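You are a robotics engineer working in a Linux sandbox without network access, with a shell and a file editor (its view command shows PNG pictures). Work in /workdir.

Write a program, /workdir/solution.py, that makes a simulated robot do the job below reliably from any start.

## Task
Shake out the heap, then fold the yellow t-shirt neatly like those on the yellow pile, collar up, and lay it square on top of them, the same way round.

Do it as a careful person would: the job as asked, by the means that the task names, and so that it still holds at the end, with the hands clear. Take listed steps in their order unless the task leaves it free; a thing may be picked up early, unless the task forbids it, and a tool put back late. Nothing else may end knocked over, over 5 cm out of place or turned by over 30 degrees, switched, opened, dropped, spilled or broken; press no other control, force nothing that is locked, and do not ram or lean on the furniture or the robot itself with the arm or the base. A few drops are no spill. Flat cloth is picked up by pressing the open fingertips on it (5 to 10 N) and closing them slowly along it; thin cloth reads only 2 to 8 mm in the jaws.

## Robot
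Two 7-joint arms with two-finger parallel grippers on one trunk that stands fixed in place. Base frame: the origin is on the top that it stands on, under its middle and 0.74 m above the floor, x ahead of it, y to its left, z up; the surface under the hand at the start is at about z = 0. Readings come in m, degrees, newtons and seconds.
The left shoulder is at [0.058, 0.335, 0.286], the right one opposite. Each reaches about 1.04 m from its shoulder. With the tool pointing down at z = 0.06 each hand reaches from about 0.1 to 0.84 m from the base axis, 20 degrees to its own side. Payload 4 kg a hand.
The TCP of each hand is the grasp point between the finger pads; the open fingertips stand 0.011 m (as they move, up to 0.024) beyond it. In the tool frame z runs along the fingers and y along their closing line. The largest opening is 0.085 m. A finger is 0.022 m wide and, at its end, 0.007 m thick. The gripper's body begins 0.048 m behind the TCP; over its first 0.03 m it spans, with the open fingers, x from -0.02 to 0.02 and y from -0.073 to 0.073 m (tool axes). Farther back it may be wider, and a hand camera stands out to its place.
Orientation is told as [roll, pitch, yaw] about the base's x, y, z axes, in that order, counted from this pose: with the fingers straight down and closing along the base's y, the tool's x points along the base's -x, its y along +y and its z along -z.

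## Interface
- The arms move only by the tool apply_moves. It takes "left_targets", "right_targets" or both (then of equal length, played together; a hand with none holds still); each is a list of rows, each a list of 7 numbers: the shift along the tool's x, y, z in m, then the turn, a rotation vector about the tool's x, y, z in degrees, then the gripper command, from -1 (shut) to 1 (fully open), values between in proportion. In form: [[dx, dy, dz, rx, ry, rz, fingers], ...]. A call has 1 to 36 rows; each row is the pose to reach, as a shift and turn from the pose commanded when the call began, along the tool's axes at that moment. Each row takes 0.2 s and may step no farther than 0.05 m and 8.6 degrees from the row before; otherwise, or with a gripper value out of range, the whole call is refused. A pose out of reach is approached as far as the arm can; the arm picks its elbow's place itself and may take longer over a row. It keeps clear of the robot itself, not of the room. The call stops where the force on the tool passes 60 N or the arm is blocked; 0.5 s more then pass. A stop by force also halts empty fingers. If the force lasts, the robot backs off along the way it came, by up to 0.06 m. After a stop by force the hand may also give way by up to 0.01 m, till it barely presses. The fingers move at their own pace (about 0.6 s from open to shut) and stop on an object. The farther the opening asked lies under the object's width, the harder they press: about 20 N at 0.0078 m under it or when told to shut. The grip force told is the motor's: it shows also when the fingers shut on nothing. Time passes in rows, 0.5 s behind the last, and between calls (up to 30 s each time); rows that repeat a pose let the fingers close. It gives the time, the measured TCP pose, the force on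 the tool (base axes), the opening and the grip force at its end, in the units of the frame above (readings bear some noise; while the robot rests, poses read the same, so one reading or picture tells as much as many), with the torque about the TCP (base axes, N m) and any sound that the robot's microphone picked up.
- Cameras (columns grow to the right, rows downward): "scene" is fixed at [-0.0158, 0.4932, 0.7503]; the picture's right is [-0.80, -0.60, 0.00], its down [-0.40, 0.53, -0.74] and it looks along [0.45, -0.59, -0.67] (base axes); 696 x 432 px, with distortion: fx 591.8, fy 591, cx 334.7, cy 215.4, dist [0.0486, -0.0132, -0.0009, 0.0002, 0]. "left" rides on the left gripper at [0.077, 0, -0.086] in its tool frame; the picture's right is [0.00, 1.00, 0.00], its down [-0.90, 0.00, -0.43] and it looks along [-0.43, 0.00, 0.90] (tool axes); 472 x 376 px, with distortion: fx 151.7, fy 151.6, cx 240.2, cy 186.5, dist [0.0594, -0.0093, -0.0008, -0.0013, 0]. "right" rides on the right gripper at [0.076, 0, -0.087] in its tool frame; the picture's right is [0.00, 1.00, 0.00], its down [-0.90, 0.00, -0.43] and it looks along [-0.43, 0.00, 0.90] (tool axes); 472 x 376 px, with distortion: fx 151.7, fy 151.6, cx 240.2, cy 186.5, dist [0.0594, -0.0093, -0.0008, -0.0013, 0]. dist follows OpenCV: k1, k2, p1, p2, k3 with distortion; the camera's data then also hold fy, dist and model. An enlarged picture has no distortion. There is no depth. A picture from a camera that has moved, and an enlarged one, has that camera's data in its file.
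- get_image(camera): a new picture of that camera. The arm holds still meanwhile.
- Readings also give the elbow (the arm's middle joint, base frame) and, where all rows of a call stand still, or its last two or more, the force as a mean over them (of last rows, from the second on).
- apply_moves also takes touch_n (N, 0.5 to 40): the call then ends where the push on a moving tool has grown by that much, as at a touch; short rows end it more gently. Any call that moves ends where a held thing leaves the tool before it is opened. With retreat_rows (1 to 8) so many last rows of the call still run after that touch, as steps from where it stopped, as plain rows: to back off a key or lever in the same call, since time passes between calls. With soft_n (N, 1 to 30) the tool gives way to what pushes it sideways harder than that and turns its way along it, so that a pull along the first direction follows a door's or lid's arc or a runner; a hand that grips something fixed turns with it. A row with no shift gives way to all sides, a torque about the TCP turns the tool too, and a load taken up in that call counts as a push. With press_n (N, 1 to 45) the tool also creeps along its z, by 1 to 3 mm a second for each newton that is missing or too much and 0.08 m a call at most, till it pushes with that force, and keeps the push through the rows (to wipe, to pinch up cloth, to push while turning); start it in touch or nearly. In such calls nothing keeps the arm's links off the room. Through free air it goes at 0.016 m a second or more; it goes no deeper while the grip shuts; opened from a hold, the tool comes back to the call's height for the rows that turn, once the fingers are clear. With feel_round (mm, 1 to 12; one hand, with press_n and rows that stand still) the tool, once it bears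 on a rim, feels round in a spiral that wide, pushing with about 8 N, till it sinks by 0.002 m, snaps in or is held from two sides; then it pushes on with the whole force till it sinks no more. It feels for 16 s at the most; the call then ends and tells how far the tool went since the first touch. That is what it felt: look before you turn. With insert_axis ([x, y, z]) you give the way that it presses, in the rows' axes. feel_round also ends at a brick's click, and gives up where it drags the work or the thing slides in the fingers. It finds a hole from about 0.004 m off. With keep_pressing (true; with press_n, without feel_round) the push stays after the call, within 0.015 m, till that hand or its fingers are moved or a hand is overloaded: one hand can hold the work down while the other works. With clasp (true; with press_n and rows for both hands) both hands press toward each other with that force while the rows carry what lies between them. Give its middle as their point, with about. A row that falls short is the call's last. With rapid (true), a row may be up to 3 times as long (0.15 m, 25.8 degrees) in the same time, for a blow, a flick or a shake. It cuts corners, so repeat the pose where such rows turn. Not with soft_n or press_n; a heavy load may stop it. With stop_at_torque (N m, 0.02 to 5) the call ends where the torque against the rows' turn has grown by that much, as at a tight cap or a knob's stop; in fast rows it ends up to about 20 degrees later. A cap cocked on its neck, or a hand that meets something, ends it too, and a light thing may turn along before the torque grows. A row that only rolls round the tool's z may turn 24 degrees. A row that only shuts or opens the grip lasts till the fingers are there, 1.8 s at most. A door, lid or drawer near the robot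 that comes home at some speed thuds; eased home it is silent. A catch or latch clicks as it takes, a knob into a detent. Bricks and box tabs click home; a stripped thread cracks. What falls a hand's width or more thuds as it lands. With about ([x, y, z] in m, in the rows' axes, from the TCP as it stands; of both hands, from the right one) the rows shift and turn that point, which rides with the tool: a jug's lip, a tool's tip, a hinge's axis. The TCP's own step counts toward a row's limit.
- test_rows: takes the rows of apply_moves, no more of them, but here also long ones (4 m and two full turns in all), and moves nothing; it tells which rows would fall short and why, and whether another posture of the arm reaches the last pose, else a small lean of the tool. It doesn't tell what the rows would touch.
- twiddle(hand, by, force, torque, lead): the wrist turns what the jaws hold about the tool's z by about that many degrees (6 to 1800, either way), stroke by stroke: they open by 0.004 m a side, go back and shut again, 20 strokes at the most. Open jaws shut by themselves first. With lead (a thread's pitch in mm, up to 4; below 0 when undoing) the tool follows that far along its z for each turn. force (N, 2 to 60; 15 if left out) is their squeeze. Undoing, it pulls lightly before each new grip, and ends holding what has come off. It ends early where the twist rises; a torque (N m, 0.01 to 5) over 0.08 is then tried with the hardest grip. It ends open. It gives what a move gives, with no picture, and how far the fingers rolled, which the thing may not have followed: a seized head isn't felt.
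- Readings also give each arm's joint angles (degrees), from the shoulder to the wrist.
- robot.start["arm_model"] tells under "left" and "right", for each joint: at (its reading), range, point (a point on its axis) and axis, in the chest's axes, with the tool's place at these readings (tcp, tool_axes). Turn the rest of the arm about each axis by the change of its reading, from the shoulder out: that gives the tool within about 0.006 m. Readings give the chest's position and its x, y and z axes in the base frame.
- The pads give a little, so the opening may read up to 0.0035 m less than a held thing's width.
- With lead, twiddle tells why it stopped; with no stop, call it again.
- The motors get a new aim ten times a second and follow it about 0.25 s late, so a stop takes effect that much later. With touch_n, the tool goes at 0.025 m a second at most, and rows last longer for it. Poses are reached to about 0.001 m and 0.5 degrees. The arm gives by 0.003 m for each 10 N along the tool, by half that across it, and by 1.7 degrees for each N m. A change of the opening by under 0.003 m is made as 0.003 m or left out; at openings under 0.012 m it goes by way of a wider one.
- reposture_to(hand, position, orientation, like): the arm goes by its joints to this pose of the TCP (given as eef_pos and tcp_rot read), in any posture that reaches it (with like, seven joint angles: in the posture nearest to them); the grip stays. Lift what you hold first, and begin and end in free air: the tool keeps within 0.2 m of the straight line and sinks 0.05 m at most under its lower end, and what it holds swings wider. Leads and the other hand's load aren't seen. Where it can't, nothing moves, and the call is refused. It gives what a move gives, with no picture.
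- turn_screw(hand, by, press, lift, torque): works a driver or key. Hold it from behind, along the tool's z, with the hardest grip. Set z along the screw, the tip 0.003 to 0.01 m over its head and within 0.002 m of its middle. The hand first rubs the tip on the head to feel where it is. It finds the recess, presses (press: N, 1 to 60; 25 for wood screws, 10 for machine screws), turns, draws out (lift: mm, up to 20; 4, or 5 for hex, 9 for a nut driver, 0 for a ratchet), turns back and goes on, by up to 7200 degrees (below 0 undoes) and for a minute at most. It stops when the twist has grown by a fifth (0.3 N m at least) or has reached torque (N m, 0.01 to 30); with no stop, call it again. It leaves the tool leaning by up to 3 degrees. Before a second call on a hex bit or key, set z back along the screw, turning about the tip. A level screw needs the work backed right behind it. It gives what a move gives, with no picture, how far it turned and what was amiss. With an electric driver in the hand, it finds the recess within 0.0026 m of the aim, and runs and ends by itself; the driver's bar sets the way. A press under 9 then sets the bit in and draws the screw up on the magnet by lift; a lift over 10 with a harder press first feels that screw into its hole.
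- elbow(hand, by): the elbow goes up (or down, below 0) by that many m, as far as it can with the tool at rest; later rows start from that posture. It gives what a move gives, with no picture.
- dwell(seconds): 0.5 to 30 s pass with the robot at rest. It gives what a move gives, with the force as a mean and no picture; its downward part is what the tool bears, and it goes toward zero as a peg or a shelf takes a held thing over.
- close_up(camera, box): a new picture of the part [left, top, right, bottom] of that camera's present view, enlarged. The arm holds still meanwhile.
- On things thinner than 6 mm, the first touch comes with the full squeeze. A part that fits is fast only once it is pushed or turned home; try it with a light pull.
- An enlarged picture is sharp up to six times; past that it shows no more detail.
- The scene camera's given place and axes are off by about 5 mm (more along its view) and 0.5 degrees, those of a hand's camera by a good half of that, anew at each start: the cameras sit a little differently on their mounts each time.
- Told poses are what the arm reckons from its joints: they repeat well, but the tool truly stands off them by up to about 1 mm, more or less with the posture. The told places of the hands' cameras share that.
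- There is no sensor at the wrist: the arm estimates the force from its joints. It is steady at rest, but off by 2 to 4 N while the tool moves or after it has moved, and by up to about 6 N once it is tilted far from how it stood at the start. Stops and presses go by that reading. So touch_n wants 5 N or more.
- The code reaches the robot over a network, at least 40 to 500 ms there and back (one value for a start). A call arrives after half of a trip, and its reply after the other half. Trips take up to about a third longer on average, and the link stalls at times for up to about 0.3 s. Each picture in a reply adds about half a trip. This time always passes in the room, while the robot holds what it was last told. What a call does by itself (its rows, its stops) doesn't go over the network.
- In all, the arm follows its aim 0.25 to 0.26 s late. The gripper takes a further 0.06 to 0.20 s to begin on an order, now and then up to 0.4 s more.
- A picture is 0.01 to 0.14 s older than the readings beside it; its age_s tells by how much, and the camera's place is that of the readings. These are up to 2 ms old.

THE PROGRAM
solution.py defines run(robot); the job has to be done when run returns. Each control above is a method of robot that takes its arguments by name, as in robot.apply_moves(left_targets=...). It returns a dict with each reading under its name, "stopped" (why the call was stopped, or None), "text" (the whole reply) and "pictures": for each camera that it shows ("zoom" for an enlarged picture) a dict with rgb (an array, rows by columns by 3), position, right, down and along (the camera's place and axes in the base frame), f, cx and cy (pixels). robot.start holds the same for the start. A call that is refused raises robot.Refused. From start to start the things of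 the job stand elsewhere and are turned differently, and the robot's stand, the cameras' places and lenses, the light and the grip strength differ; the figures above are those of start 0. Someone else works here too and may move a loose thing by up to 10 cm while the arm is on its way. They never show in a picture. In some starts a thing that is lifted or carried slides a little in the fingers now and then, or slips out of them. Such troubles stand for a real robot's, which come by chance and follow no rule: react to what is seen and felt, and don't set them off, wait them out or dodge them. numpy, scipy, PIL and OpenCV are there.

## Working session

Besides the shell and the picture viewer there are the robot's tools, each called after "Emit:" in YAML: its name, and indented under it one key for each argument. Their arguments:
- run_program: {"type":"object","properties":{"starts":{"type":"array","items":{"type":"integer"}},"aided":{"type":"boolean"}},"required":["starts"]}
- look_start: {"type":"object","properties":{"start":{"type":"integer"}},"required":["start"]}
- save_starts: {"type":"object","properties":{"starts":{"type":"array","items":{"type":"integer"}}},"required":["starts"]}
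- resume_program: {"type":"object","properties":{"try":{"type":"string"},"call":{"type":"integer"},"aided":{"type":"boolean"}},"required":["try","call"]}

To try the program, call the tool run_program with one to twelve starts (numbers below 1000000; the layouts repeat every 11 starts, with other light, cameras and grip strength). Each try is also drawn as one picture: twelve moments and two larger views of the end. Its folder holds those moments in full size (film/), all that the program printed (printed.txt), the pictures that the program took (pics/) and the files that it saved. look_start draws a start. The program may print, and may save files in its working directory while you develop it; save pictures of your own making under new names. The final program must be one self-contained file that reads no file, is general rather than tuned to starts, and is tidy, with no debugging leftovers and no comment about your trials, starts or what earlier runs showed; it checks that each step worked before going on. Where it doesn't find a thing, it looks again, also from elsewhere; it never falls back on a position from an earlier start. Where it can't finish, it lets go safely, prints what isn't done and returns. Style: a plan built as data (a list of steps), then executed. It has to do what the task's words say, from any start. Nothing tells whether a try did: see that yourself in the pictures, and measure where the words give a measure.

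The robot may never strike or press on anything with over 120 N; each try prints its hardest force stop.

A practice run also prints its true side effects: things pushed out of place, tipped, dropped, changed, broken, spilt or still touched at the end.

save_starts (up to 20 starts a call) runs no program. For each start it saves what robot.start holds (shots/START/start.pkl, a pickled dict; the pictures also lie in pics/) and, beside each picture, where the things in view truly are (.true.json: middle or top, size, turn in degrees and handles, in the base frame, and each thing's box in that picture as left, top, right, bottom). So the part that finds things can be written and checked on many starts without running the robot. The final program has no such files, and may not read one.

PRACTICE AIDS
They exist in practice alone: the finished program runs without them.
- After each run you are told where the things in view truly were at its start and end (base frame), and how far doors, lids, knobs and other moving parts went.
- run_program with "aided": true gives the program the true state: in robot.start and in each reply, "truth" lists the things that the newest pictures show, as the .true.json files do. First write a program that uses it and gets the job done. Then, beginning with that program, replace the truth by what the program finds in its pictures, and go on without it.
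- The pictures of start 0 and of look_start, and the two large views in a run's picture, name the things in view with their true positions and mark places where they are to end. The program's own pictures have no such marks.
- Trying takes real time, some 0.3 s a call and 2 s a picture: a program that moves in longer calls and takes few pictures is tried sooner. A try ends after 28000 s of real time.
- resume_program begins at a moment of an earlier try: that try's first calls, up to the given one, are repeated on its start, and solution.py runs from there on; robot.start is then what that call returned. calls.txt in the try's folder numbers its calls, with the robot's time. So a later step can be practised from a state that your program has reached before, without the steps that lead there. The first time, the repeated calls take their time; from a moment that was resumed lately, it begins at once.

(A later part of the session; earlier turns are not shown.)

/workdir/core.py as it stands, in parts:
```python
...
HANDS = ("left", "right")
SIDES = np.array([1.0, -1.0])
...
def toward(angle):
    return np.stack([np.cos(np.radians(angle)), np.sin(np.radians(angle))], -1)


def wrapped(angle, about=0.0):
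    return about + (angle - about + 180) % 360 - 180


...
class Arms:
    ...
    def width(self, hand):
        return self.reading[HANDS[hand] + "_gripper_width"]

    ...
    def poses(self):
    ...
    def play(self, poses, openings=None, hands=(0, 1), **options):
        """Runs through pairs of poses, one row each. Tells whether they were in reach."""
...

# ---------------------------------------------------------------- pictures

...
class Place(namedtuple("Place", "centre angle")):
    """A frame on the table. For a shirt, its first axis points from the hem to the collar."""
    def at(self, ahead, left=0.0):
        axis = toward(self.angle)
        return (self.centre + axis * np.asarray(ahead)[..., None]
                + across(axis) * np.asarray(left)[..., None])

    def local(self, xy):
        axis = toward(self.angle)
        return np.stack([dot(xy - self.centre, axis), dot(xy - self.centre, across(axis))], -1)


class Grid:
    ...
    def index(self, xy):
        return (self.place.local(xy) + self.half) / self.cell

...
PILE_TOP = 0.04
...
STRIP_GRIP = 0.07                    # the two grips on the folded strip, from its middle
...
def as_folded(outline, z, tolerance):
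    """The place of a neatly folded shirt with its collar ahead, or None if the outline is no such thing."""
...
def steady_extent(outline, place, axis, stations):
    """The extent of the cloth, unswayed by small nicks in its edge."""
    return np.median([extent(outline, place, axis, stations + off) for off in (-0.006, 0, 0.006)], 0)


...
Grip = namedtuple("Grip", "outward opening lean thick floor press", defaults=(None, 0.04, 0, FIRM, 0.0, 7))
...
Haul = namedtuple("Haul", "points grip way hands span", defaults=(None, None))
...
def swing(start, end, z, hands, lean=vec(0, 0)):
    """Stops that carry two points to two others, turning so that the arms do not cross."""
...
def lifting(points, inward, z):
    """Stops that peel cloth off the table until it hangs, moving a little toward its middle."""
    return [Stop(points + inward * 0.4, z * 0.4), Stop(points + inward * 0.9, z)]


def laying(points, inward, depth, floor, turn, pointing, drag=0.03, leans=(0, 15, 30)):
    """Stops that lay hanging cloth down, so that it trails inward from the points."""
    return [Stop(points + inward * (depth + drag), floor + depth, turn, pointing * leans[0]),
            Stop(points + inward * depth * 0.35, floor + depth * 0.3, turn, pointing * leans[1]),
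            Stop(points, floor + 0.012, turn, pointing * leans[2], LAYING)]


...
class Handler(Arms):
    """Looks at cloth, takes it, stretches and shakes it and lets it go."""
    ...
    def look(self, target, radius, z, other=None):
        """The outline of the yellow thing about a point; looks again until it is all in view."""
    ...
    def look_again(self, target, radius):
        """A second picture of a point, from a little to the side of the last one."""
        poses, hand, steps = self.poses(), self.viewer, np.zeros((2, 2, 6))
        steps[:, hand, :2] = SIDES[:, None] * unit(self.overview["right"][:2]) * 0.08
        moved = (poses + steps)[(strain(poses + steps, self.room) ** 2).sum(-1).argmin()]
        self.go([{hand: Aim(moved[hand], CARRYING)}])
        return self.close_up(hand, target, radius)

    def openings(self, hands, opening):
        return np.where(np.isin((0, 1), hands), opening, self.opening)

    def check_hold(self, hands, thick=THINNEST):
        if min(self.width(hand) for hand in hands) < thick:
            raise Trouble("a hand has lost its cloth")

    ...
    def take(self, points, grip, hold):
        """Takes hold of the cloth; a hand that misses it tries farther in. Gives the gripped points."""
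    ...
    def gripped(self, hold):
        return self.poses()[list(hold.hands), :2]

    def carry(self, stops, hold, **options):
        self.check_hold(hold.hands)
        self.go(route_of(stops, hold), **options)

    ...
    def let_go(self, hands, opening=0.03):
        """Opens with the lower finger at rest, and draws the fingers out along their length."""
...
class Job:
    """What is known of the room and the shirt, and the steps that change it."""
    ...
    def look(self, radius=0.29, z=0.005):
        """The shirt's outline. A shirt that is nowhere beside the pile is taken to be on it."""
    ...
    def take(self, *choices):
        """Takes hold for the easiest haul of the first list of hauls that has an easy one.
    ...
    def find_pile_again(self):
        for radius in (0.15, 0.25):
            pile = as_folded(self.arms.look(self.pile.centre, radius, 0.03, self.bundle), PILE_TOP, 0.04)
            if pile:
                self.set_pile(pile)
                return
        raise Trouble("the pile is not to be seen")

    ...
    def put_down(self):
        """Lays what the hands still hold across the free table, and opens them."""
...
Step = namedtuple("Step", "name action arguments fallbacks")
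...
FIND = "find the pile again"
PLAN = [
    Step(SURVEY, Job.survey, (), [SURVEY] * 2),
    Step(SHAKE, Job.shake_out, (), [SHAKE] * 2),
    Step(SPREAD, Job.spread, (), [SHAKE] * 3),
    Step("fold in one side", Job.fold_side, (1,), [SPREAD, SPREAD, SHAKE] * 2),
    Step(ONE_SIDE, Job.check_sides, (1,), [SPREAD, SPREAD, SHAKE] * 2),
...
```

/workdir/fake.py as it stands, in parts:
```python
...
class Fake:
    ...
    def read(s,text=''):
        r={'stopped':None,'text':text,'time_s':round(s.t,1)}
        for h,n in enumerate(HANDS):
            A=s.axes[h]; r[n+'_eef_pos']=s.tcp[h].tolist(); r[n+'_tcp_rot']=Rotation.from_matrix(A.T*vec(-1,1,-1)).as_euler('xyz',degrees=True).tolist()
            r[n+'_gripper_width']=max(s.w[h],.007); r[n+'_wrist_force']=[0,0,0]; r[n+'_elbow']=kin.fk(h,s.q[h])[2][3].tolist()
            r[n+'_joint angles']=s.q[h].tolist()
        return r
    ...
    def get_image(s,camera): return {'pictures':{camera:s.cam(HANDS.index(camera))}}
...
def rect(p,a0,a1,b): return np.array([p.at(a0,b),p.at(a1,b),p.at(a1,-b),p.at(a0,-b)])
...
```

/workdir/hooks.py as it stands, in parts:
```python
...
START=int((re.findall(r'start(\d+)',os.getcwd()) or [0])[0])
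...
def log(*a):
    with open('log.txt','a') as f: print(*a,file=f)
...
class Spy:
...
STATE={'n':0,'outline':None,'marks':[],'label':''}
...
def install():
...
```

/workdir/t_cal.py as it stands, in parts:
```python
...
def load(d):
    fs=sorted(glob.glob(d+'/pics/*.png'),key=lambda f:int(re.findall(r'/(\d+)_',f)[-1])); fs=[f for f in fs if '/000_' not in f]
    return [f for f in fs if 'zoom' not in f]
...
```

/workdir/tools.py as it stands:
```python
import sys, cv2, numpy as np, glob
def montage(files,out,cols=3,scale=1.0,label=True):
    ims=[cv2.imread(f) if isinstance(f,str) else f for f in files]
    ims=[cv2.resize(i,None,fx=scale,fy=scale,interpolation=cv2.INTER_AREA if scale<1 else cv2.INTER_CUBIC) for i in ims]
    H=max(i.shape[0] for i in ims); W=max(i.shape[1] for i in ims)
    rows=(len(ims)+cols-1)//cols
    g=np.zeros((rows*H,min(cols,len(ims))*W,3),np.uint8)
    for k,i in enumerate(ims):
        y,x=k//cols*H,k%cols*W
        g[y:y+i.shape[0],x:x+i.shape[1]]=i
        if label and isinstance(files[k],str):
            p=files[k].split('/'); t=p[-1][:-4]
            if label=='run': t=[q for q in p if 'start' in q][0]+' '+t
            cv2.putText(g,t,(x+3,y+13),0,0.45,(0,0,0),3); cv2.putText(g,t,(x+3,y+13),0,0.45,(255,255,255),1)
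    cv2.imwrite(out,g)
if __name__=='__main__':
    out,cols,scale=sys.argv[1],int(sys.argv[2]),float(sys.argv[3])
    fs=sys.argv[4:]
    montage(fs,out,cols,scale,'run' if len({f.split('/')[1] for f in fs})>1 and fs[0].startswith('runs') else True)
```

View /workdir/tmp/m.png

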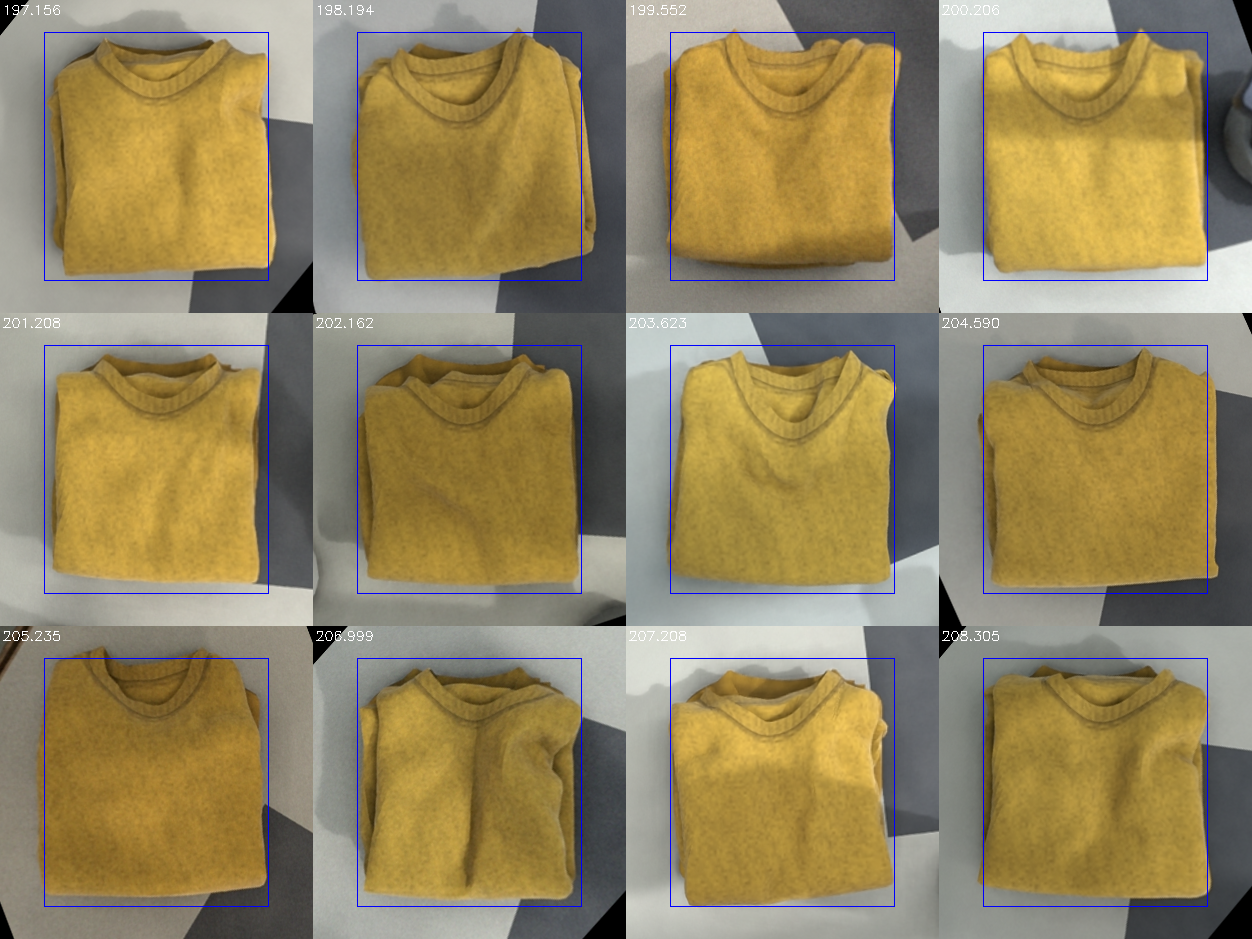

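```bash
cd /workdir && ls tmp | grep -E '^src|core' ; for k in 125 129 136; do echo == $k; awk '/STEP fold the collar/{buf=""} {buf=buf"\n"$0} END{print buf}' runs/022_start$k/log.txt | grep -v -E 'strain|drift' | sed -E 's/ J\[[^]]*\] e[0-9.]+//g' | cut -c1-230 | tail -42 | grep -E 'take|press_n|truth|rectangle|as_folded|apply|STEP' | tail -32; done
```

```text
src_019
src_021
src_022
src_023
src_024
src_025
src_026
src_033
src_035
== 125
  #202 apply 12  t442.1 (4s)  l [0.431,-0.018,0.343] F[-1,-2,-1] w0.0295 | r [0.269,-0.38,0.404] F[-1,0,-2] w0.0299 |
  #204 truth [[0.511, 0.033, 0.018], [0.56, -0.051, 0.012], [0.455, -0.117, 0.011], [0.486, -0.047, 0.007]] [0.535, -0.028, 0.006] 0.31 0.042
> rectangle 
< rectangle (P([0.459, -0.063],30),[0.191, 0.203])
< as_folded P([0.459, -0.063],30)
== STEP find the pile again t 442.1
  #205 apply 9  t445.8 (3s)  l [0.149,0.193,0.318] F[0,-2,0] w0.0295 | r [0.271,-0.38,0.405] F[-1,0,-2] w0.0299 |
  #207 truth [[0.511, 0.033, 0.018], [0.56, -0.051, 0.012], [0.455, -0.117, 0.011], [0.486, -0.047, 0.007]] [0.535, -0.028, 0.006] 0.31 0.042
> rectangle 
< rectangle (P([0.172, 0.148],3),[0.193, 0.175])
< as_folded P([0.172, 0.148],3)
== STEP lay the shirt on the pile t 445.8
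> take [[0.461, 0.021], [0.533, -0.104]] ([0.869, 0.494],0.058,18,0.000,0.250,7) (3.079,(0,1),(119.624,119.624)) 
  #208 apply 14  t449.8 (3s)  l [0.492,0.043,0.038] F[-1,-1,1] w0.0576 | r [0.566,-0.088,0.038] F[-1,-1,-2] w0.058 |
  #209 apply 11 {'press_n': 7} t452.6 (21s)  l [0.486,0.037,0.027] F[1,0,8] w0.0083 | r [0.559,-0.091,0.029] F[1,0,8] w0.0065 |
< take [[0.48, 0.031], [0.552, -0.093]]
  #210 apply 22  t457.7 (44s)  l [0.08,0.22,0.231] F[0,-2,0] w0.0047 | r [0.086,0.07,0.224] F[2,0,-2] w0.0061 |
  #211 apply 10  t460.7 (23s)  l [0.242,0.225,0.08] F[-2,-1,1] w0.0047 | r [0.248,0.078,0.08] F[0,0,-1] w0.0061 |
  #212 apply 3  t461.9 (8s)  l [0.226,0.224,0.092] F[0,-1,0] w0.0396 | r [0.232,0.078,0.094] F[1,-1,-2] w0.04 |
  #213 apply 4  t463.3 (8s)  l [0.252,0.228,0.183] F[-1,-1,0] w0.0396 | r [0.26,0.075,0.183] F[1,0,-2] w0.04 |
  #214 apply 14  t467.5 (2s)  l [0.171,0.198,0.344] F[-1,-2,-1] w0.0396 | r [0.272,-0.381,0.401] F[0,0,-1] w0.04 |
  #216 truth [[0.25, 0.212, 0.058], [0.26, 0.113, 0.049], [0.135, 0.105, 0.051], [0.161, 0.161, 0.046]] [0.253, 0.146, 0.049] 0.29 0.074
> rectangle 
< rectangle (P([0.167, 0.154],5),[0.195, 0.201])
< as_folded P([0.167, 0.154],5)
== 129
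  #97 apply 12  t254.0 (4s)  l [0.405,0.037,0.343] F[-1,1,0] w0.0304 | r [0.271,-0.379,0.405] F[0,-1,1] w0.0296 |
  #99 truth [[0.483, 0.112, 0.013], [0.541, -0.008, 0.023], [0.469, -0.037, 0.008], [0.377, 0.024, 0.007]] [0.5, 0.038, 0.006] 0.32 0.039
> rectangle 
< rectangle (P([0.44, -0.003],29),[0.198, 0.203])
< as_folded P([0.44, -0.003],29)
== STEP find the pile again t 254.0
  #100 apply 7  t258.3 (3s)  l [0.284,0.289,0.318] F[-1,-2,-1] w0.0304 | r [0.27,-0.381,0.404] F[0,-1,1] w0.0296 |
  #102 truth [[0.483, 0.112, 0.013], [0.541, -0.008, 0.023], [0.469, -0.037, 0.008], [0.377, 0.024, 0.007]] [0.5, 0.038, 0.006] 0.32 0.039
> rectangle 
< rectangle (P([0.314, 0.25],20),[0.194, 0.176])
< as_folded P([0.314, 0.25],20)
== STEP lay the shirt on the pile t 258.3
> take [[0.445, 0.082], [0.514, -0.044]] ([0.873, 0.489],0.058,18,0.000,0.250,7) (7.330,(0,1),(119.249,119.249)) 
  #103 apply 15  t263.8 (6s)  l [0.474,0.102,0.038] F[-2,1,0] w0.0585 | r [0.545,-0.029,0.037] F[0,-1,-1] w0.0585 |
  #104 apply 11 {'press_n': 7} t267.3 (34s)  l [0.467,0.096,0.027] F[-1,2,8] w0.0039 | r [0.538,-0.032,0.029] F[-1,0,11] w0.0088 |
< take [[0.461, 0.091], [0.531, -0.034]]
  #105 apply 21  t272.6 (52s)  l [0.206,0.286,0.227] F[-1,2,0] w0.0031 | r [0.253,0.146,0.227] F[-3,-3,-3] w0.0075 |
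  #106 apply 10  t276.2 (35s)  l [0.358,0.342,0.081] F[-1,1,-1] w0.0031 | r [0.403,0.199,0.083] F[-1,-1,-3] w0.0075 |
  #107 apply 3  t277.6 (12s)  l [0.343,0.337,0.094] F[0,2,-2] w0.0403 | r [0.385,0.194,0.09] F[-1,-1,0] w0.0403 |
  #108 apply 4  t280.2 (13s)  l [0.369,0.345,0.183] F[0,1,-2] w0.0403 | r [0.402,0.189,0.187] F[0,-1,0] w0.0403 |
  #109 apply 15  t284.9 (3s)  l [0.304,0.298,0.344] F[-1,0,-3] w0.0403 | r [0.27,-0.379,0.404] F[-1,2,0] w0.0403 |
  #111 truth [[0.356, 0.354, 0.057], [0.419, 0.224, 0.057], [0.318, 0.205, 0.049], [0.243, 0.273, 0.052]] [0.374, 0.278, 0.049] 0.32 0.081
> rectangle 
< rectangle (P([0.311, 0.24],27),[0.205, 0.208])
< as_folded P([0.311, 0.24],27)
== 136
  #210 apply 12  t466.8 (4s)  l [0.439,-0.036,0.343] F[1,2,0] w0.03 | r [0.271,-0.381,0.404] F[0,0,0] w0.0305 |
  #212 truth [[0.52, 0.029, 0.012], [0.567, -0.066, 0.019], [0.498, -0.129, 0.009], [0.402, -0.025, 0.011]] [0.526, -0.02, 0.007] 0.3 0.042
> rectangle 
< rectangle (P([0.469, -0.069],32),[0.191, 0.196])
< as_folded P([0.469, -0.069],32)
== STEP find the pile again t 466.8
  #213 apply 9  t470.9 (2s)  l [0.144,0.197,0.317] F[1,0,-1] w0.03 | r [0.271,-0.38,0.404] F[-2,-1,0] w0.0305 |
  #215 truth [[0.52, 0.029, 0.012], [0.567, -0.066, 0.019], [0.498, -0.129, 0.009], [0.402, -0.025, 0.011]] [0.526, -0.02, 0.007] 0.3 0.042
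> rectangle 
< rectangle (P([0.169, 0.153],4),[0.191, 0.174])
< as_folded P([0.169, 0.153],4)
== STEP lay the shirt on the pile t 470.9
> take [[0.468, 0.015], [0.541, -0.109]] ([0.846, 0.533],0.058,18,0.000,0.250,7) (3.561,(0,1),(122.196,122.196)) 
  #216 apply 14  t476.0 (8s)  l [0.499,0.037,0.038] F[2,1,-1] w0.0581 | r [0.573,-0.092,0.039] F[-1,-1,0] w0.0583 |
  #217 apply 11 {'press_n': 7} t479.4 (40s)  l [0.493,0.032,0.028] F[3,2,7] w0.0072 | r [0.564,-0.096,0.029] F[-2,0,11] w0.0072 |
< take [[0.488, 0.026], [0.557, -0.098]]
  #218 apply 23  t485.6 (52s)  l [0.074,0.219,0.226] F[0,-1,1] w0.0055 | r [0.085,0.075,0.225] F[-2,1,1] w0.0065 |
  #219 apply 10  t489.1 (30s)  l [0.238,0.23,0.079] F[1,1,0] w0.0055 | r [0.245,0.086,0.081] F[-1,0,2] w0.0065 |
  #220 apply 3  t490.4 (9s)  l [0.224,0.227,0.093] F[2,-1,-1] w0.0396 | r [0.229,0.084,0.093] F[-1,0,0] w0.0403 |
  #221 apply 4  t491.9 (8s)  l [0.251,0.233,0.182] F[1,0,-1] w0.0396 | r [0.253,0.083,0.185] F[-2,0,1] w0.0403 |
  #222 apply 13  t495.2 (3s)  l [0.168,0.202,0.343] F[1,0,-2] w0.0396 | r [0.272,-0.381,0.403] F[1,-1,0] w0.0403 |
  #224 truth [[0.25, 0.219, 0.05], [0.26, 0.105, 0.06], [0.169, 0.076, 0.049], [0.117, 0.216, 0.052]] [0.24, 0.17, 0.048] 0.3 0.078
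> rectangle 
< rectangle (P([0.165, 0.146],9),[0.2, 0.192])
< as_folded P([0.165, 0.146],9)
```

```bash
cd /workdir && cat e2.py | head -70; cat t_e9b.py
```

```text
import sys; sys.path.insert(0,'/workdir')
import core, hooks, traceback
hooks.install(); hooks.LIMIT[0]=42*60
from core import *
from hooks import log, STATE, R
# outer finger inside the shoulder edge, inner finger inside the hem, lean, still, press
V={'1':(-.006,.018,8,.8,7),'2':(.006,.018,7,.6,7),'3':(-.008,.025,18,.25,7),'4':(-.004,.02,12,1.,11)}
def lay_on_pile(job):
    arms,shirt=job.arms,job.shirt; k=hooks.START-110
    for n in range(4):
        v='1234'[(k+n)%4]; o,i,lean,still,press=V[v]
        outline=job.look(.17,.005); sh=strip_ends(outline,shirt)[1]; t=arms.robot.truth
        log('PRE',STATE['n'],R(sh),'hem',R(shirt.local(np.array(t['own_corners'])[:2,:2])),'neck',R(shirt.local(vec(*t['neck'][:2]))),'fold',R(strip_ends(outline,shirt)[0]))
        bite=core.SHORTFALL+i; h=transfer(shirt,job.pile,sh)
        h=h._replace(points=shirt.at(sh-bite,SIDES*STRIP_GRIP),grip=Grip(h.grip.outward,bite-o,lean,0.,still,press))
        try: _,hold,up,down=job.take([h])
        except Trouble as e:
            log('TRY',v,core.SHORTFALL,n,'FAIL',e); job.put_down(); continue
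        w=[arms.width(0),arms.width(1)]; p=arms.gripped(hold)
        arms.carry([Stop(p-h.grip.outward*.015,.05)],hold)
        a=arms.robot.get_image(camera='scene'); t=[t for t in a['truth'] if t['name']=='yellow t-shirt'][0]
        log('TRY',v,core.SHORTFALL,n,w,'neck z',t['neck'][2],'hem z',[c[2] for c in t['own_corners'][:2]])
        if t['neck'][2]>.025 and (k%2==0 or n>0) or n==3: break
        arms.carry([Stop(p,.012,0,-h.grip.outward*30,LAYING)],hold); arms.let_go(hold.hands,.04)
    arms.carry(up + down[:1], hold, rest=3); arms.robot.get_image(camera='scene')
    arms.carry(down[1:], hold, speed=0.55); arms.robot.get_image(camera='scene')
    arms.let_go(hold.hands, 0.04)
    arms.look(job.pile.centre, 0.17, 0.06)
Job.lay_on_pile=lay_on_pile
def run(robot):
    core.SHORTFALL=[.014,.024][(hooks.START-110)//4%2]
    try: core.run(hooks.Spy(robot))
    except Exception as e: hooks.log(traceback.format_exc()); print('CRASH',repr(e)[:80])
import pickle,glob,sys,os
from core import *
from tools import montage
ims=[]
for d in sorted(glob.glob(f'runs/{sys.argv[1]}_start*')):
    if not os.path.exists(d+'/res.pkl'): continue
    row=[]
    for r in pickle.load(open(d+'/res.pkl','rb')):
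        print(d[-3:],r['label'],*[f"{k} {r[k]:.3f}" for k in ('fold','neck','hem','corner','top')])
        p=pickle.load(open(f"{d}/o{r['n']:02d}.pkl",'rb'))[0]; g=Grid(Place(*r['place']),.115,.0013); im=np.ascontiguousarray(g.view(p,.055 if 'P' in r['label'] else .015)[0][::-1,::-1,::-1]); cv2.putText(im,d[-3:]+r['label'],(2,14),0,.45,(255,255,255),1); row.append(im)
    ims+=row
montage(ims,'tmp/m.png',9,1)
```

```bash
cd /workdir && cat > e10.py <<'E'
import sys; sys.path.insert(0,'/workdir')
import core, hooks, traceback, pickle
from core import *
from hooks import log,R,START
hooks.install(); hooks.LIMIT[0]=50*60
core.SHORTFALL=0.017
# lean, opening, still, inner finger inside the hem, slide first
VAR={'A':(18,.058,.25,.05,0),'B':(18,.056,.85,.047,0),'D':(10,.055,.5,.047,0),'E':(33,.06,0.0,.046,.038)}
NOW={}
plain=Handler.pinch
def pinch(arms,grip,hands,outward):
    if not NOW: return plain(arms,grip,hands,outward)
    lean,opening,still,_,slide=VAR[NOW['v']]
    start,shift,push=arms.poses(),np.zeros((2,6)),np.zeros((2,6))
    shift[:,2]=-np.sin(np.radians(lean))
    if slide:
        shift[:,:2]=outward*np.cos(np.radians(lean)); push[:,:2]=-outward*slide
        pushes=[0,0,0,0,.15,.3,.45,.6,.75,.9,1,1,1,1,1,1,1]; shares=[0]*11+[.25,.5,.75,1,1,1]
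    else:
        shift[:,:2]=-still*outward; shares=[0,0,0,0,.15,.3,.45,.6,.8,1,1,1]; pushes=[0]*12
    arms.play([start+shift*s*grip.opening/2+push*p for s,p in zip(shares,pushes)],[arms.openings(hands,grip.opening*(1-s)) for s in shares],hands,press_n=5 if slide else 7)
Handler.pinch=pinch
def haul_of(bundle,goal,floor,v,hem):
    lean,opening,_,inner,_=VAR[v]; depth=.165
    grip=Grip(toward(bundle.angle),opening,lean)
    back,z=-toward(goal.angle),floor+depth+0.05
    def way(start,hands):
        end=goal.at(*bundle.local(start).T)-back*0.002
        up=[s._replace(lean=-grip.outward*lean) for s in lifting(start,-grip.outward*depth/2,z)]
        if floor: up+=swing(up[-1].points,end,z,hands,back*40)
        down=laying(end,back,depth,floor+.01,up[-1].turn,back,0,(50,45,40))
        return up+[down[0]._replace(z=z)],down
    return Haul(bundle.at(hem-inner,SIDES*STRIP_GRIP),grip,way)
def snap(arms,r,key):
    r[key]=[]
    for h in HANDS:
        a=arms.robot.get_image(camera=h); r[key].append(a['pictures'][h]['rgb'][150:,130:350].copy())
        for t in a.get('truth',[]):
            if t['name']=='yellow t-shirt': r[key+'t']=t
    r[key+'w']=[arms.width(0),arms.width(1)]
def cycle(job,goal,floor,v,r):
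    arms=job.arms; hem=steady_extent(job.outline,job.bundle,0,SIDES*STRIP_GRIP)[:,1]
    NOW['v']=v
    try: haul,hold,up,down=job.take([haul_of(job.bundle,goal,floor,v,hem)])
    finally: NOW.clear()
    r.update(cost=hold.cost,hands=hold.hands,hem0=hem,grip=job.bundle.local(arms.gripped(hold))); snap(arms,r,'a')
    arms.carry(up[:2],hold,rest=3); snap(arms,r,'b'); arms.check_hold(hold.hands)
    arms.carry(up[2:]+down[:1],hold,rest=3); r['cw']=[arms.width(0),arms.width(1)]; arms.check_hold(hold.hands)
    job.centre=goal.centre
    arms.carry(down[1:],hold,speed=0.55,rest=1); r['end']=goal.local(arms.gripped(hold))
    arms.let_go(hold.hands,0.04)
def note(job,r,place):
    t=job.arms.robot.truth; c=place.local(np.array(t['corners'])[:,:2]); f=np.sort(c[:,0])[:2].mean()
    r.update(n=hooks.STATE['n'],fold=f,neck=place.local(np.array(t['neck'])[:2])[0]-f,hem=place.local(np.array(t['own_corners'])[:2,:2])[:,0].mean()-f,corner=np.sort(c[:,0])[2:].mean()-f,top=t['top_z'],place=tuple(place))
    RES.append(r); pickle.dump(RES,open('res.pkl','wb'))
RES=[]
def trials(job):
    order='ABDE'; k=START%4; order=(order[k:]+order[:k]) if START//4%2 else (order[k::-1]+order[:k:-1])
    note(job,dict(label='0'),job.bundle); home=job.bundle
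    for v in order[:3]:
        r=dict(label=v); goal=job.bundle
        try: cycle(job,goal,0.0,v,r)
        except Trouble as e:
            print('trial',v,e); r['label']+='!'; job.put_down()
        job.outline=job.look(.17,.012); note(job,r,goal)
        job.bundle=as_folded(job.outline,.02,.05)
        if not job.bundle or abs(wrapped(job.bundle.angle-home.angle))>30: print('lost at',v); return
    job.find_pile_again(); v=order[3]; r=dict(label='P'+v); cycle(job,job.pile,PILE_TOP,v,r)
    job.arms.look(job.centre,.17,PILE_TOP+.015); note(job,r,job.pile); job.arms.look_again(job.centre,.17)
i=[s.name for s in core.PLAN].index(FIND)
core.PLAN[i:]=[Step('trials',trials,(),[])]
def run(robot):
    try: core.run(hooks.Spy(robot))
    except Exception as e: hooks.log(traceback.format_exc()); print('CRASH',repr(e)[:80])
E
cat fake.py | head -90; cat fk.sh
```

```text
"""offline kinematic stand-in: checks code paths and strain"""
import sys,os,pickle; sys.path.insert(0,'/workdir')
D='/workdir/tmp/fake'+sys.argv[1]; os.makedirs(D,exist_ok=True); os.chdir(D)
import core,hooks
from core import *
from hooks import log,R
import kin
LIM=vec(175,126,175,145,175,117,175)
def jac(h,q):
    tcp,ax,P,A=kin.fk(h,q); return tcp,ax,np.r_[np.cross(A,tcp-P).T,A.T]
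def ik(h,q,p,A,n=3):
    q=np.array(q,float)
    for it in range(n):
        t,ax,J=jac(h,q); e=np.r_[p-t,Rotation.from_matrix(A.T@ax).as_rotvec()]
        d=np.degrees(J.T@np.linalg.solve(J@J.T+1e-5*np.eye(6),e)); free=(abs(q+d)<LIM-2)|(q*d<0); J=J*free
        d=np.degrees(J.T@np.linalg.solve(J@J.T+1e-5*np.eye(6),e)); q=np.clip(q+d*min(1,25/abs(d).max()),-LIM,LIM)
    return q
class Fake:
    class Refused(Exception): pass
    def __init__(s):
        s.t=0; s.axes=[tool_axes(vec(0,0,0,180,0,0))]*2; s.tcp=[vec(.3,.24,.43),vec(.3,-.24,.43)]; s.w=[.085,.085]; s.poly=None
        s.q=[ik(h,vec(20,-10,0,95,0,95,0),s.tcp[h],s.axes[h],20) for h in (0,1)]
        s.start=s.read(); s.start.update({'arm_model':kin.M,'chest position':[0,0,.2859]})
    def read(s,text=''):
        r={'stopped':None,'text':text,'time_s':round(s.t,1)}
        for h,n in enumerate(HANDS):
            A=s.axes[h]; r[n+'_eef_pos']=s.tcp[h].tolist(); r[n+'_tcp_rot']=Rotation.from_matrix(A.T*vec(-1,1,-1)).as_euler('xyz',degrees=True).tolist()
            r[n+'_gripper_width']=max(s.w[h],.007); r[n+'_wrist_force']=[0,0,0]; r[n+'_elbow']=kin.fk(h,s.q[h])[2][3].tolist()
            r[n+'_joint angles']=s.q[h].tolist()
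        return r
    def apply_moves(s,rapid=False,**kw):
        rows={h:np.array(kw[n+'_targets']) for h,n in enumerate(HANDS) if kw.get(n+'_targets')}; k=3 if rapid else 1
        for h,r in rows.items():
            assert len(r)<=36
            rot=Rotation.from_rotvec(np.r_[[[0,0,0]],r[:,3:6]],degrees=True); st=np.degrees((rot[:-1].inv()*rot[1:]).magnitude()).max(); sh=length(np.diff(np.r_[[[0,0,0]],r[:,:3]],axis=0)).max()
            if st>8.6*k or sh>.05*k: raise s.Refused(f'step {st:.1f} {sh:.3f}')
        P0,A0=list(s.tcp),list(s.axes); s.t+=.8
        for i in range(len(r)):
            s.t+=.2
            for h,r in rows.items():
                p=P0[h]+r[i,:3]@A0[h]; A=Rotation.from_rotvec(r[i,3:6],degrees=True).as_matrix().T@A0[h]
                Am=(Rotation.from_matrix([s.axes[h],A]).mean()).as_matrix()
                q=ik(h,ik(h,s.q[h],(p+s.tcp[h])/2,Am,3),p,A,5)
                if abs(kin.fk(h,q)[1]-A).max()>.04 or length(kin.fk(h,q)[0]-p)>.004: return s.read(f'{HANDS[h]} hand out of reach row {i} J{np.argmax(abs(q)-LIM)+1} {R(q,0)}')
                s.q[h],s.tcp[h],s.axes[h]=q,p,A; s.w[h]=(r[i,6]+1)*.0425
        return s.read()
    def elbow(s,hand,by):
        h=HANDS.index(hand); z=lambda q:kin.fk(h,q)[2][3][2]; goal=z(s.q[h])+by; s.t+=3
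        for _ in range(80):
            nv=np.linalg.svd(jac(h,s.q[h])[2])[2][-1]; q=max((ik(h,s.q[h]+nv*d,s.tcp[h],s.axes[h],1) for d in (3,-3)),key=z)
            if z(q)<=z(s.q[h]) or z(s.q[h])>goal or (abs(q)>LIM).any(): break
            s.q[h]=q
        return s.read()
    def reposture_to(s,hand,position,orientation,like):
        h=HANDS.index(hand); s.q[h]=ik(h,like,s.tcp[h],s.axes[h],30); s.t+=8; return s.read()
    def cam(s,h):
        A=s.axes[h]; return dict(position=s.tcp[h]+vec(.077,0,-.086)@A,right=A[1],down=unit(vec(-.9,0,-.43))@A,along=unit(vec(-.43,0,.9))@A,f=151.7,cx=240,cy=186,rgb=np.full((376,472,3),90,'u1'))
    def get_image(s,camera): return {'pictures':{camera:s.cam(HANDS.index(camera))}}
    def close_up(s,camera,box):
        c=s.cam(HANDS.index(camera)); k=min(472/(box[2]-box[0]),376/(box[3]-box[1])); c.update(f=c['f']*k,cx=236+(c['cx']-(box[0]+box[2])/2)*k,cy=188+(c['cy']-(box[1]+box[3])/2)*k)
        for poly in s.poly:
            u,v,_=project(c,raised(poly,0.005)); cv2.fillPoly(c['rgb'],[np.c_[u,v].round().astype('i4')],(200,150,30))
        return {'pictures':{'zoom':c}}
def shirt(p):
    half=[(-0.195,0.146),(0.035,0.146),(0.02,0.19),(0.105,0.235),(0.155,0.122),(0.195,0.05)]
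    return np.array([p.at(a,b) for a,b in half]+[p.at(a,-b) for a,b in half[::-1]])
def rect(p,a0,a1,b): return np.array([p.at(a0,b),p.at(a1,b),p.at(a1,-b),p.at(a0,-b)])
if __name__=='__main__':
    hooks.install(); OS=core.open_shirt; rooms=pickle.load(open('/workdir/tmp/rooms.pkl','rb'))
    for k in map(int,sys.argv[1:]):
      for face in (0,1):
        if os.path.exists('log.txt'): os.remove('log.txt')
        room,pile,heap=rooms[k]; f=Fake(); job=Job(hooks.Spy(f)); job.arms.room=room; job.pile=Place(*pile); job.centre=heap; job.layout=L=pickle.load(open(f'/workdir/tmp/lay{k}.pkl','rb')); z=L.zone
        f.poly=[rect(Place(heap,0),-.07,.07,.07)]; n=[0]; F=[face]; lay=job.lift
        core.face_of=lambda o,p: F[0]; core.open_shirt=lambda o,h: OS(o,h) if hemlaid[0] else None; hemlaid=[0]
        def lay2(*c):
            h=c[0][0]
            hemlaid[0]=h.grip.outward is not None; turn=h.span==.43; F[0]^=turn
            lay(*c); n[0]+=1
            if n[0]<=1: p=rect(z,.03,.11,.17)
            if n[0]==2: p=rect(z,.03,.11,.22)
            if n[0]==3: p=np.array([z.at(.13,.22),z.at(.13,-.22),z.at(-.14,.05)])
            if n[0]==4: p=shirt(Place(z.at(-.02),z.angle))
            if n[0]>4: p=job.left_at; b=bearing(job.centre-p.mean(0)); p=shirt(Place(p.mean(0)+toward(b)*.11,b+180) if turn else Place(p.mean(0)+toward(b)*.175,b))
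            f.poly=[p]; return h
        job.lift=lay2; core.folded_to=lambda *a:True; core.as_folded=lambda o,z,t: job.pile if z>.03 else Place(job.shirt.at(-.1),job.shirt.angle+180)
        core.faults_on_pile=lambda *a:[]; core.has_moved=lambda *a:False
        try:
            keep=f.poly; f.poly=[rect(job.pile,-.09,.09,.09)]+keep; job.arms.go([{h:aim(vec(.23,.215*SIDES[h]),.43,180,FIXED,(26,0)) for h in (0,1)}]); [job.arms.look(c,.17,.03) for c in (job.pile.centre,heap)[::1-2*face]]; f.poly=keep
            job.shake_out(); job.spread(); job.fold_side(1); job.check_sides(1); job.fold_side(-1); job.check_sides(1); f.poly=[rect(job.shirt,-.195,0,.09),rect(job.pile,-.09,.09,.09)]; job.fold_in_half(); job.check_folded(); job.take_up(); job.lay_on_pile(); job.check_pile(); res='ok'
export OMP_NUM_THREADS=1 OPENBLAS_NUM_THREADS=1
python3 fake.py 0 1 2 3 4 5 > tmp/fa.txt 2>&1 & python3 fake.py 6 7 8 9 10 > tmp/fb.txt 2>&1; wait; cat tmp/fa.txt tmp/fb.txt | grep -E '^layout|strain ([3-9]|[0-9][0-9])|out of|Error' | cut -c1-160 | awk '!(s[$0]++)'
```

```bash
cd /workdir && export OMP_NUM_THREADS=1 OPENBLAS_NUM_THREADS=1 && cat > t_e10.py <<'E'
import sys; sys.argv=['x','0']
import fake,pickle,core,hooks
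from core import *
import importlib; e=importlib.import_module(open('/workdir/tmp/which').read().strip())
rooms=pickle.load(open('/workdir/tmp/rooms.pkl','rb'))
for k in (0,2,9):
  for e.START in (0,5):
    room,pile,heap=rooms[k]; f=fake.Fake(); job=Job(hooks.Spy(f)); job.arms.room=room; job.pile=Place(*pile); job.layout=L=pickle.load(open(f'/workdir/tmp/lay{k}.pkl','rb'))
    s=L.places[int(np.argmin(L.flat[0]))]; b=Place(s.at(-.1),s.angle+180); job.centre=b.centre; job.bundle=b
    f.poly=[fake.rect(b,-.095,.095,.09),fake.rect(job.pile,-.09,.09,.09)]
    job.arms.robot.truth=dict(corners=[[0,0,0]]*4,own_corners=[[0,0,0]]*4,neck=[0,0,0],top_z=0)
    core.as_folded=e.as_folded=lambda o,z,t: job.pile if z>.03 else b; core.has_moved=lambda *a:False
    job.outline=job.look(.17,.012); e.RES.clear(); e.trials(job)
    print(k,[(r['label'],round(r.get('cost',0)),np.round(r.get('grip',[[0]])[0][0],3)) for r in e.RES],round(f.t))
E
echo e10 > tmp/which; time python3 t_e10.py
```

```text
0 [('0', 0, np.int64(0)), ('A', 3, np.float64(0.066)), ('E', 22, np.float64(0.065)), ('D', 3, np.float64(0.06)), ('PB', 3, np.float64(0.051))] 101
0 [('0', 0, np.int64(0)), ('B', 3, np.float64(0.051)), ('D', 3, np.float64(0.061)), ('E', 22, np.float64(0.065)), ('PA', 3, np.float64(0.065))] 100
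2 [('0', 0, np.int64(0)), ('A', 13, np.float64(0.066)), ('E', 35, np.float64(0.065)), ('D', 5, np.float64(0.061)), ('PB', 16, np.float64(0.052))] 110
2 [('0', 0, np.int64(0)), ('B', 13, np.float64(0.051)), ('D', 5, np.float64(0.061)), ('E', 35, np.float64(0.066)), ('PA', 15, np.float64(0.065))] 124
trial E the arms found no way
9 [('0', 0, np.int64(0)), ('A', 56, np.float64(0.066)), ('E!', 0, np.int64(0)), ('D', 10, np.float64(0.06)), ('PB', 64, np.float64(0.051))] 79
trial E the arms found no way
9 [('0', 0, np.int64(0)), ('B', 66, np.float64(0.051)), ('D', 11, np.float64(0.061)), ('E!', 0, np.int64(0)), ('PA', 55, np.float64(0.065))] 78
real	0m23.913s
user	0m23.683s
sys	0m0.152s
```

```bash
cd /workdir && python3 - <<'E'
s=open('e10.py').read()
s=s.replace("def snap(","core.transfer=lambda bundle,pile,hem=.09: haul_of(bundle,pile,PILE_TOP,'A',hem)\ndef snap(")
open('e10.py','w').write(s)
E
cp e10.py solution.py
```

```text
(no output)
```

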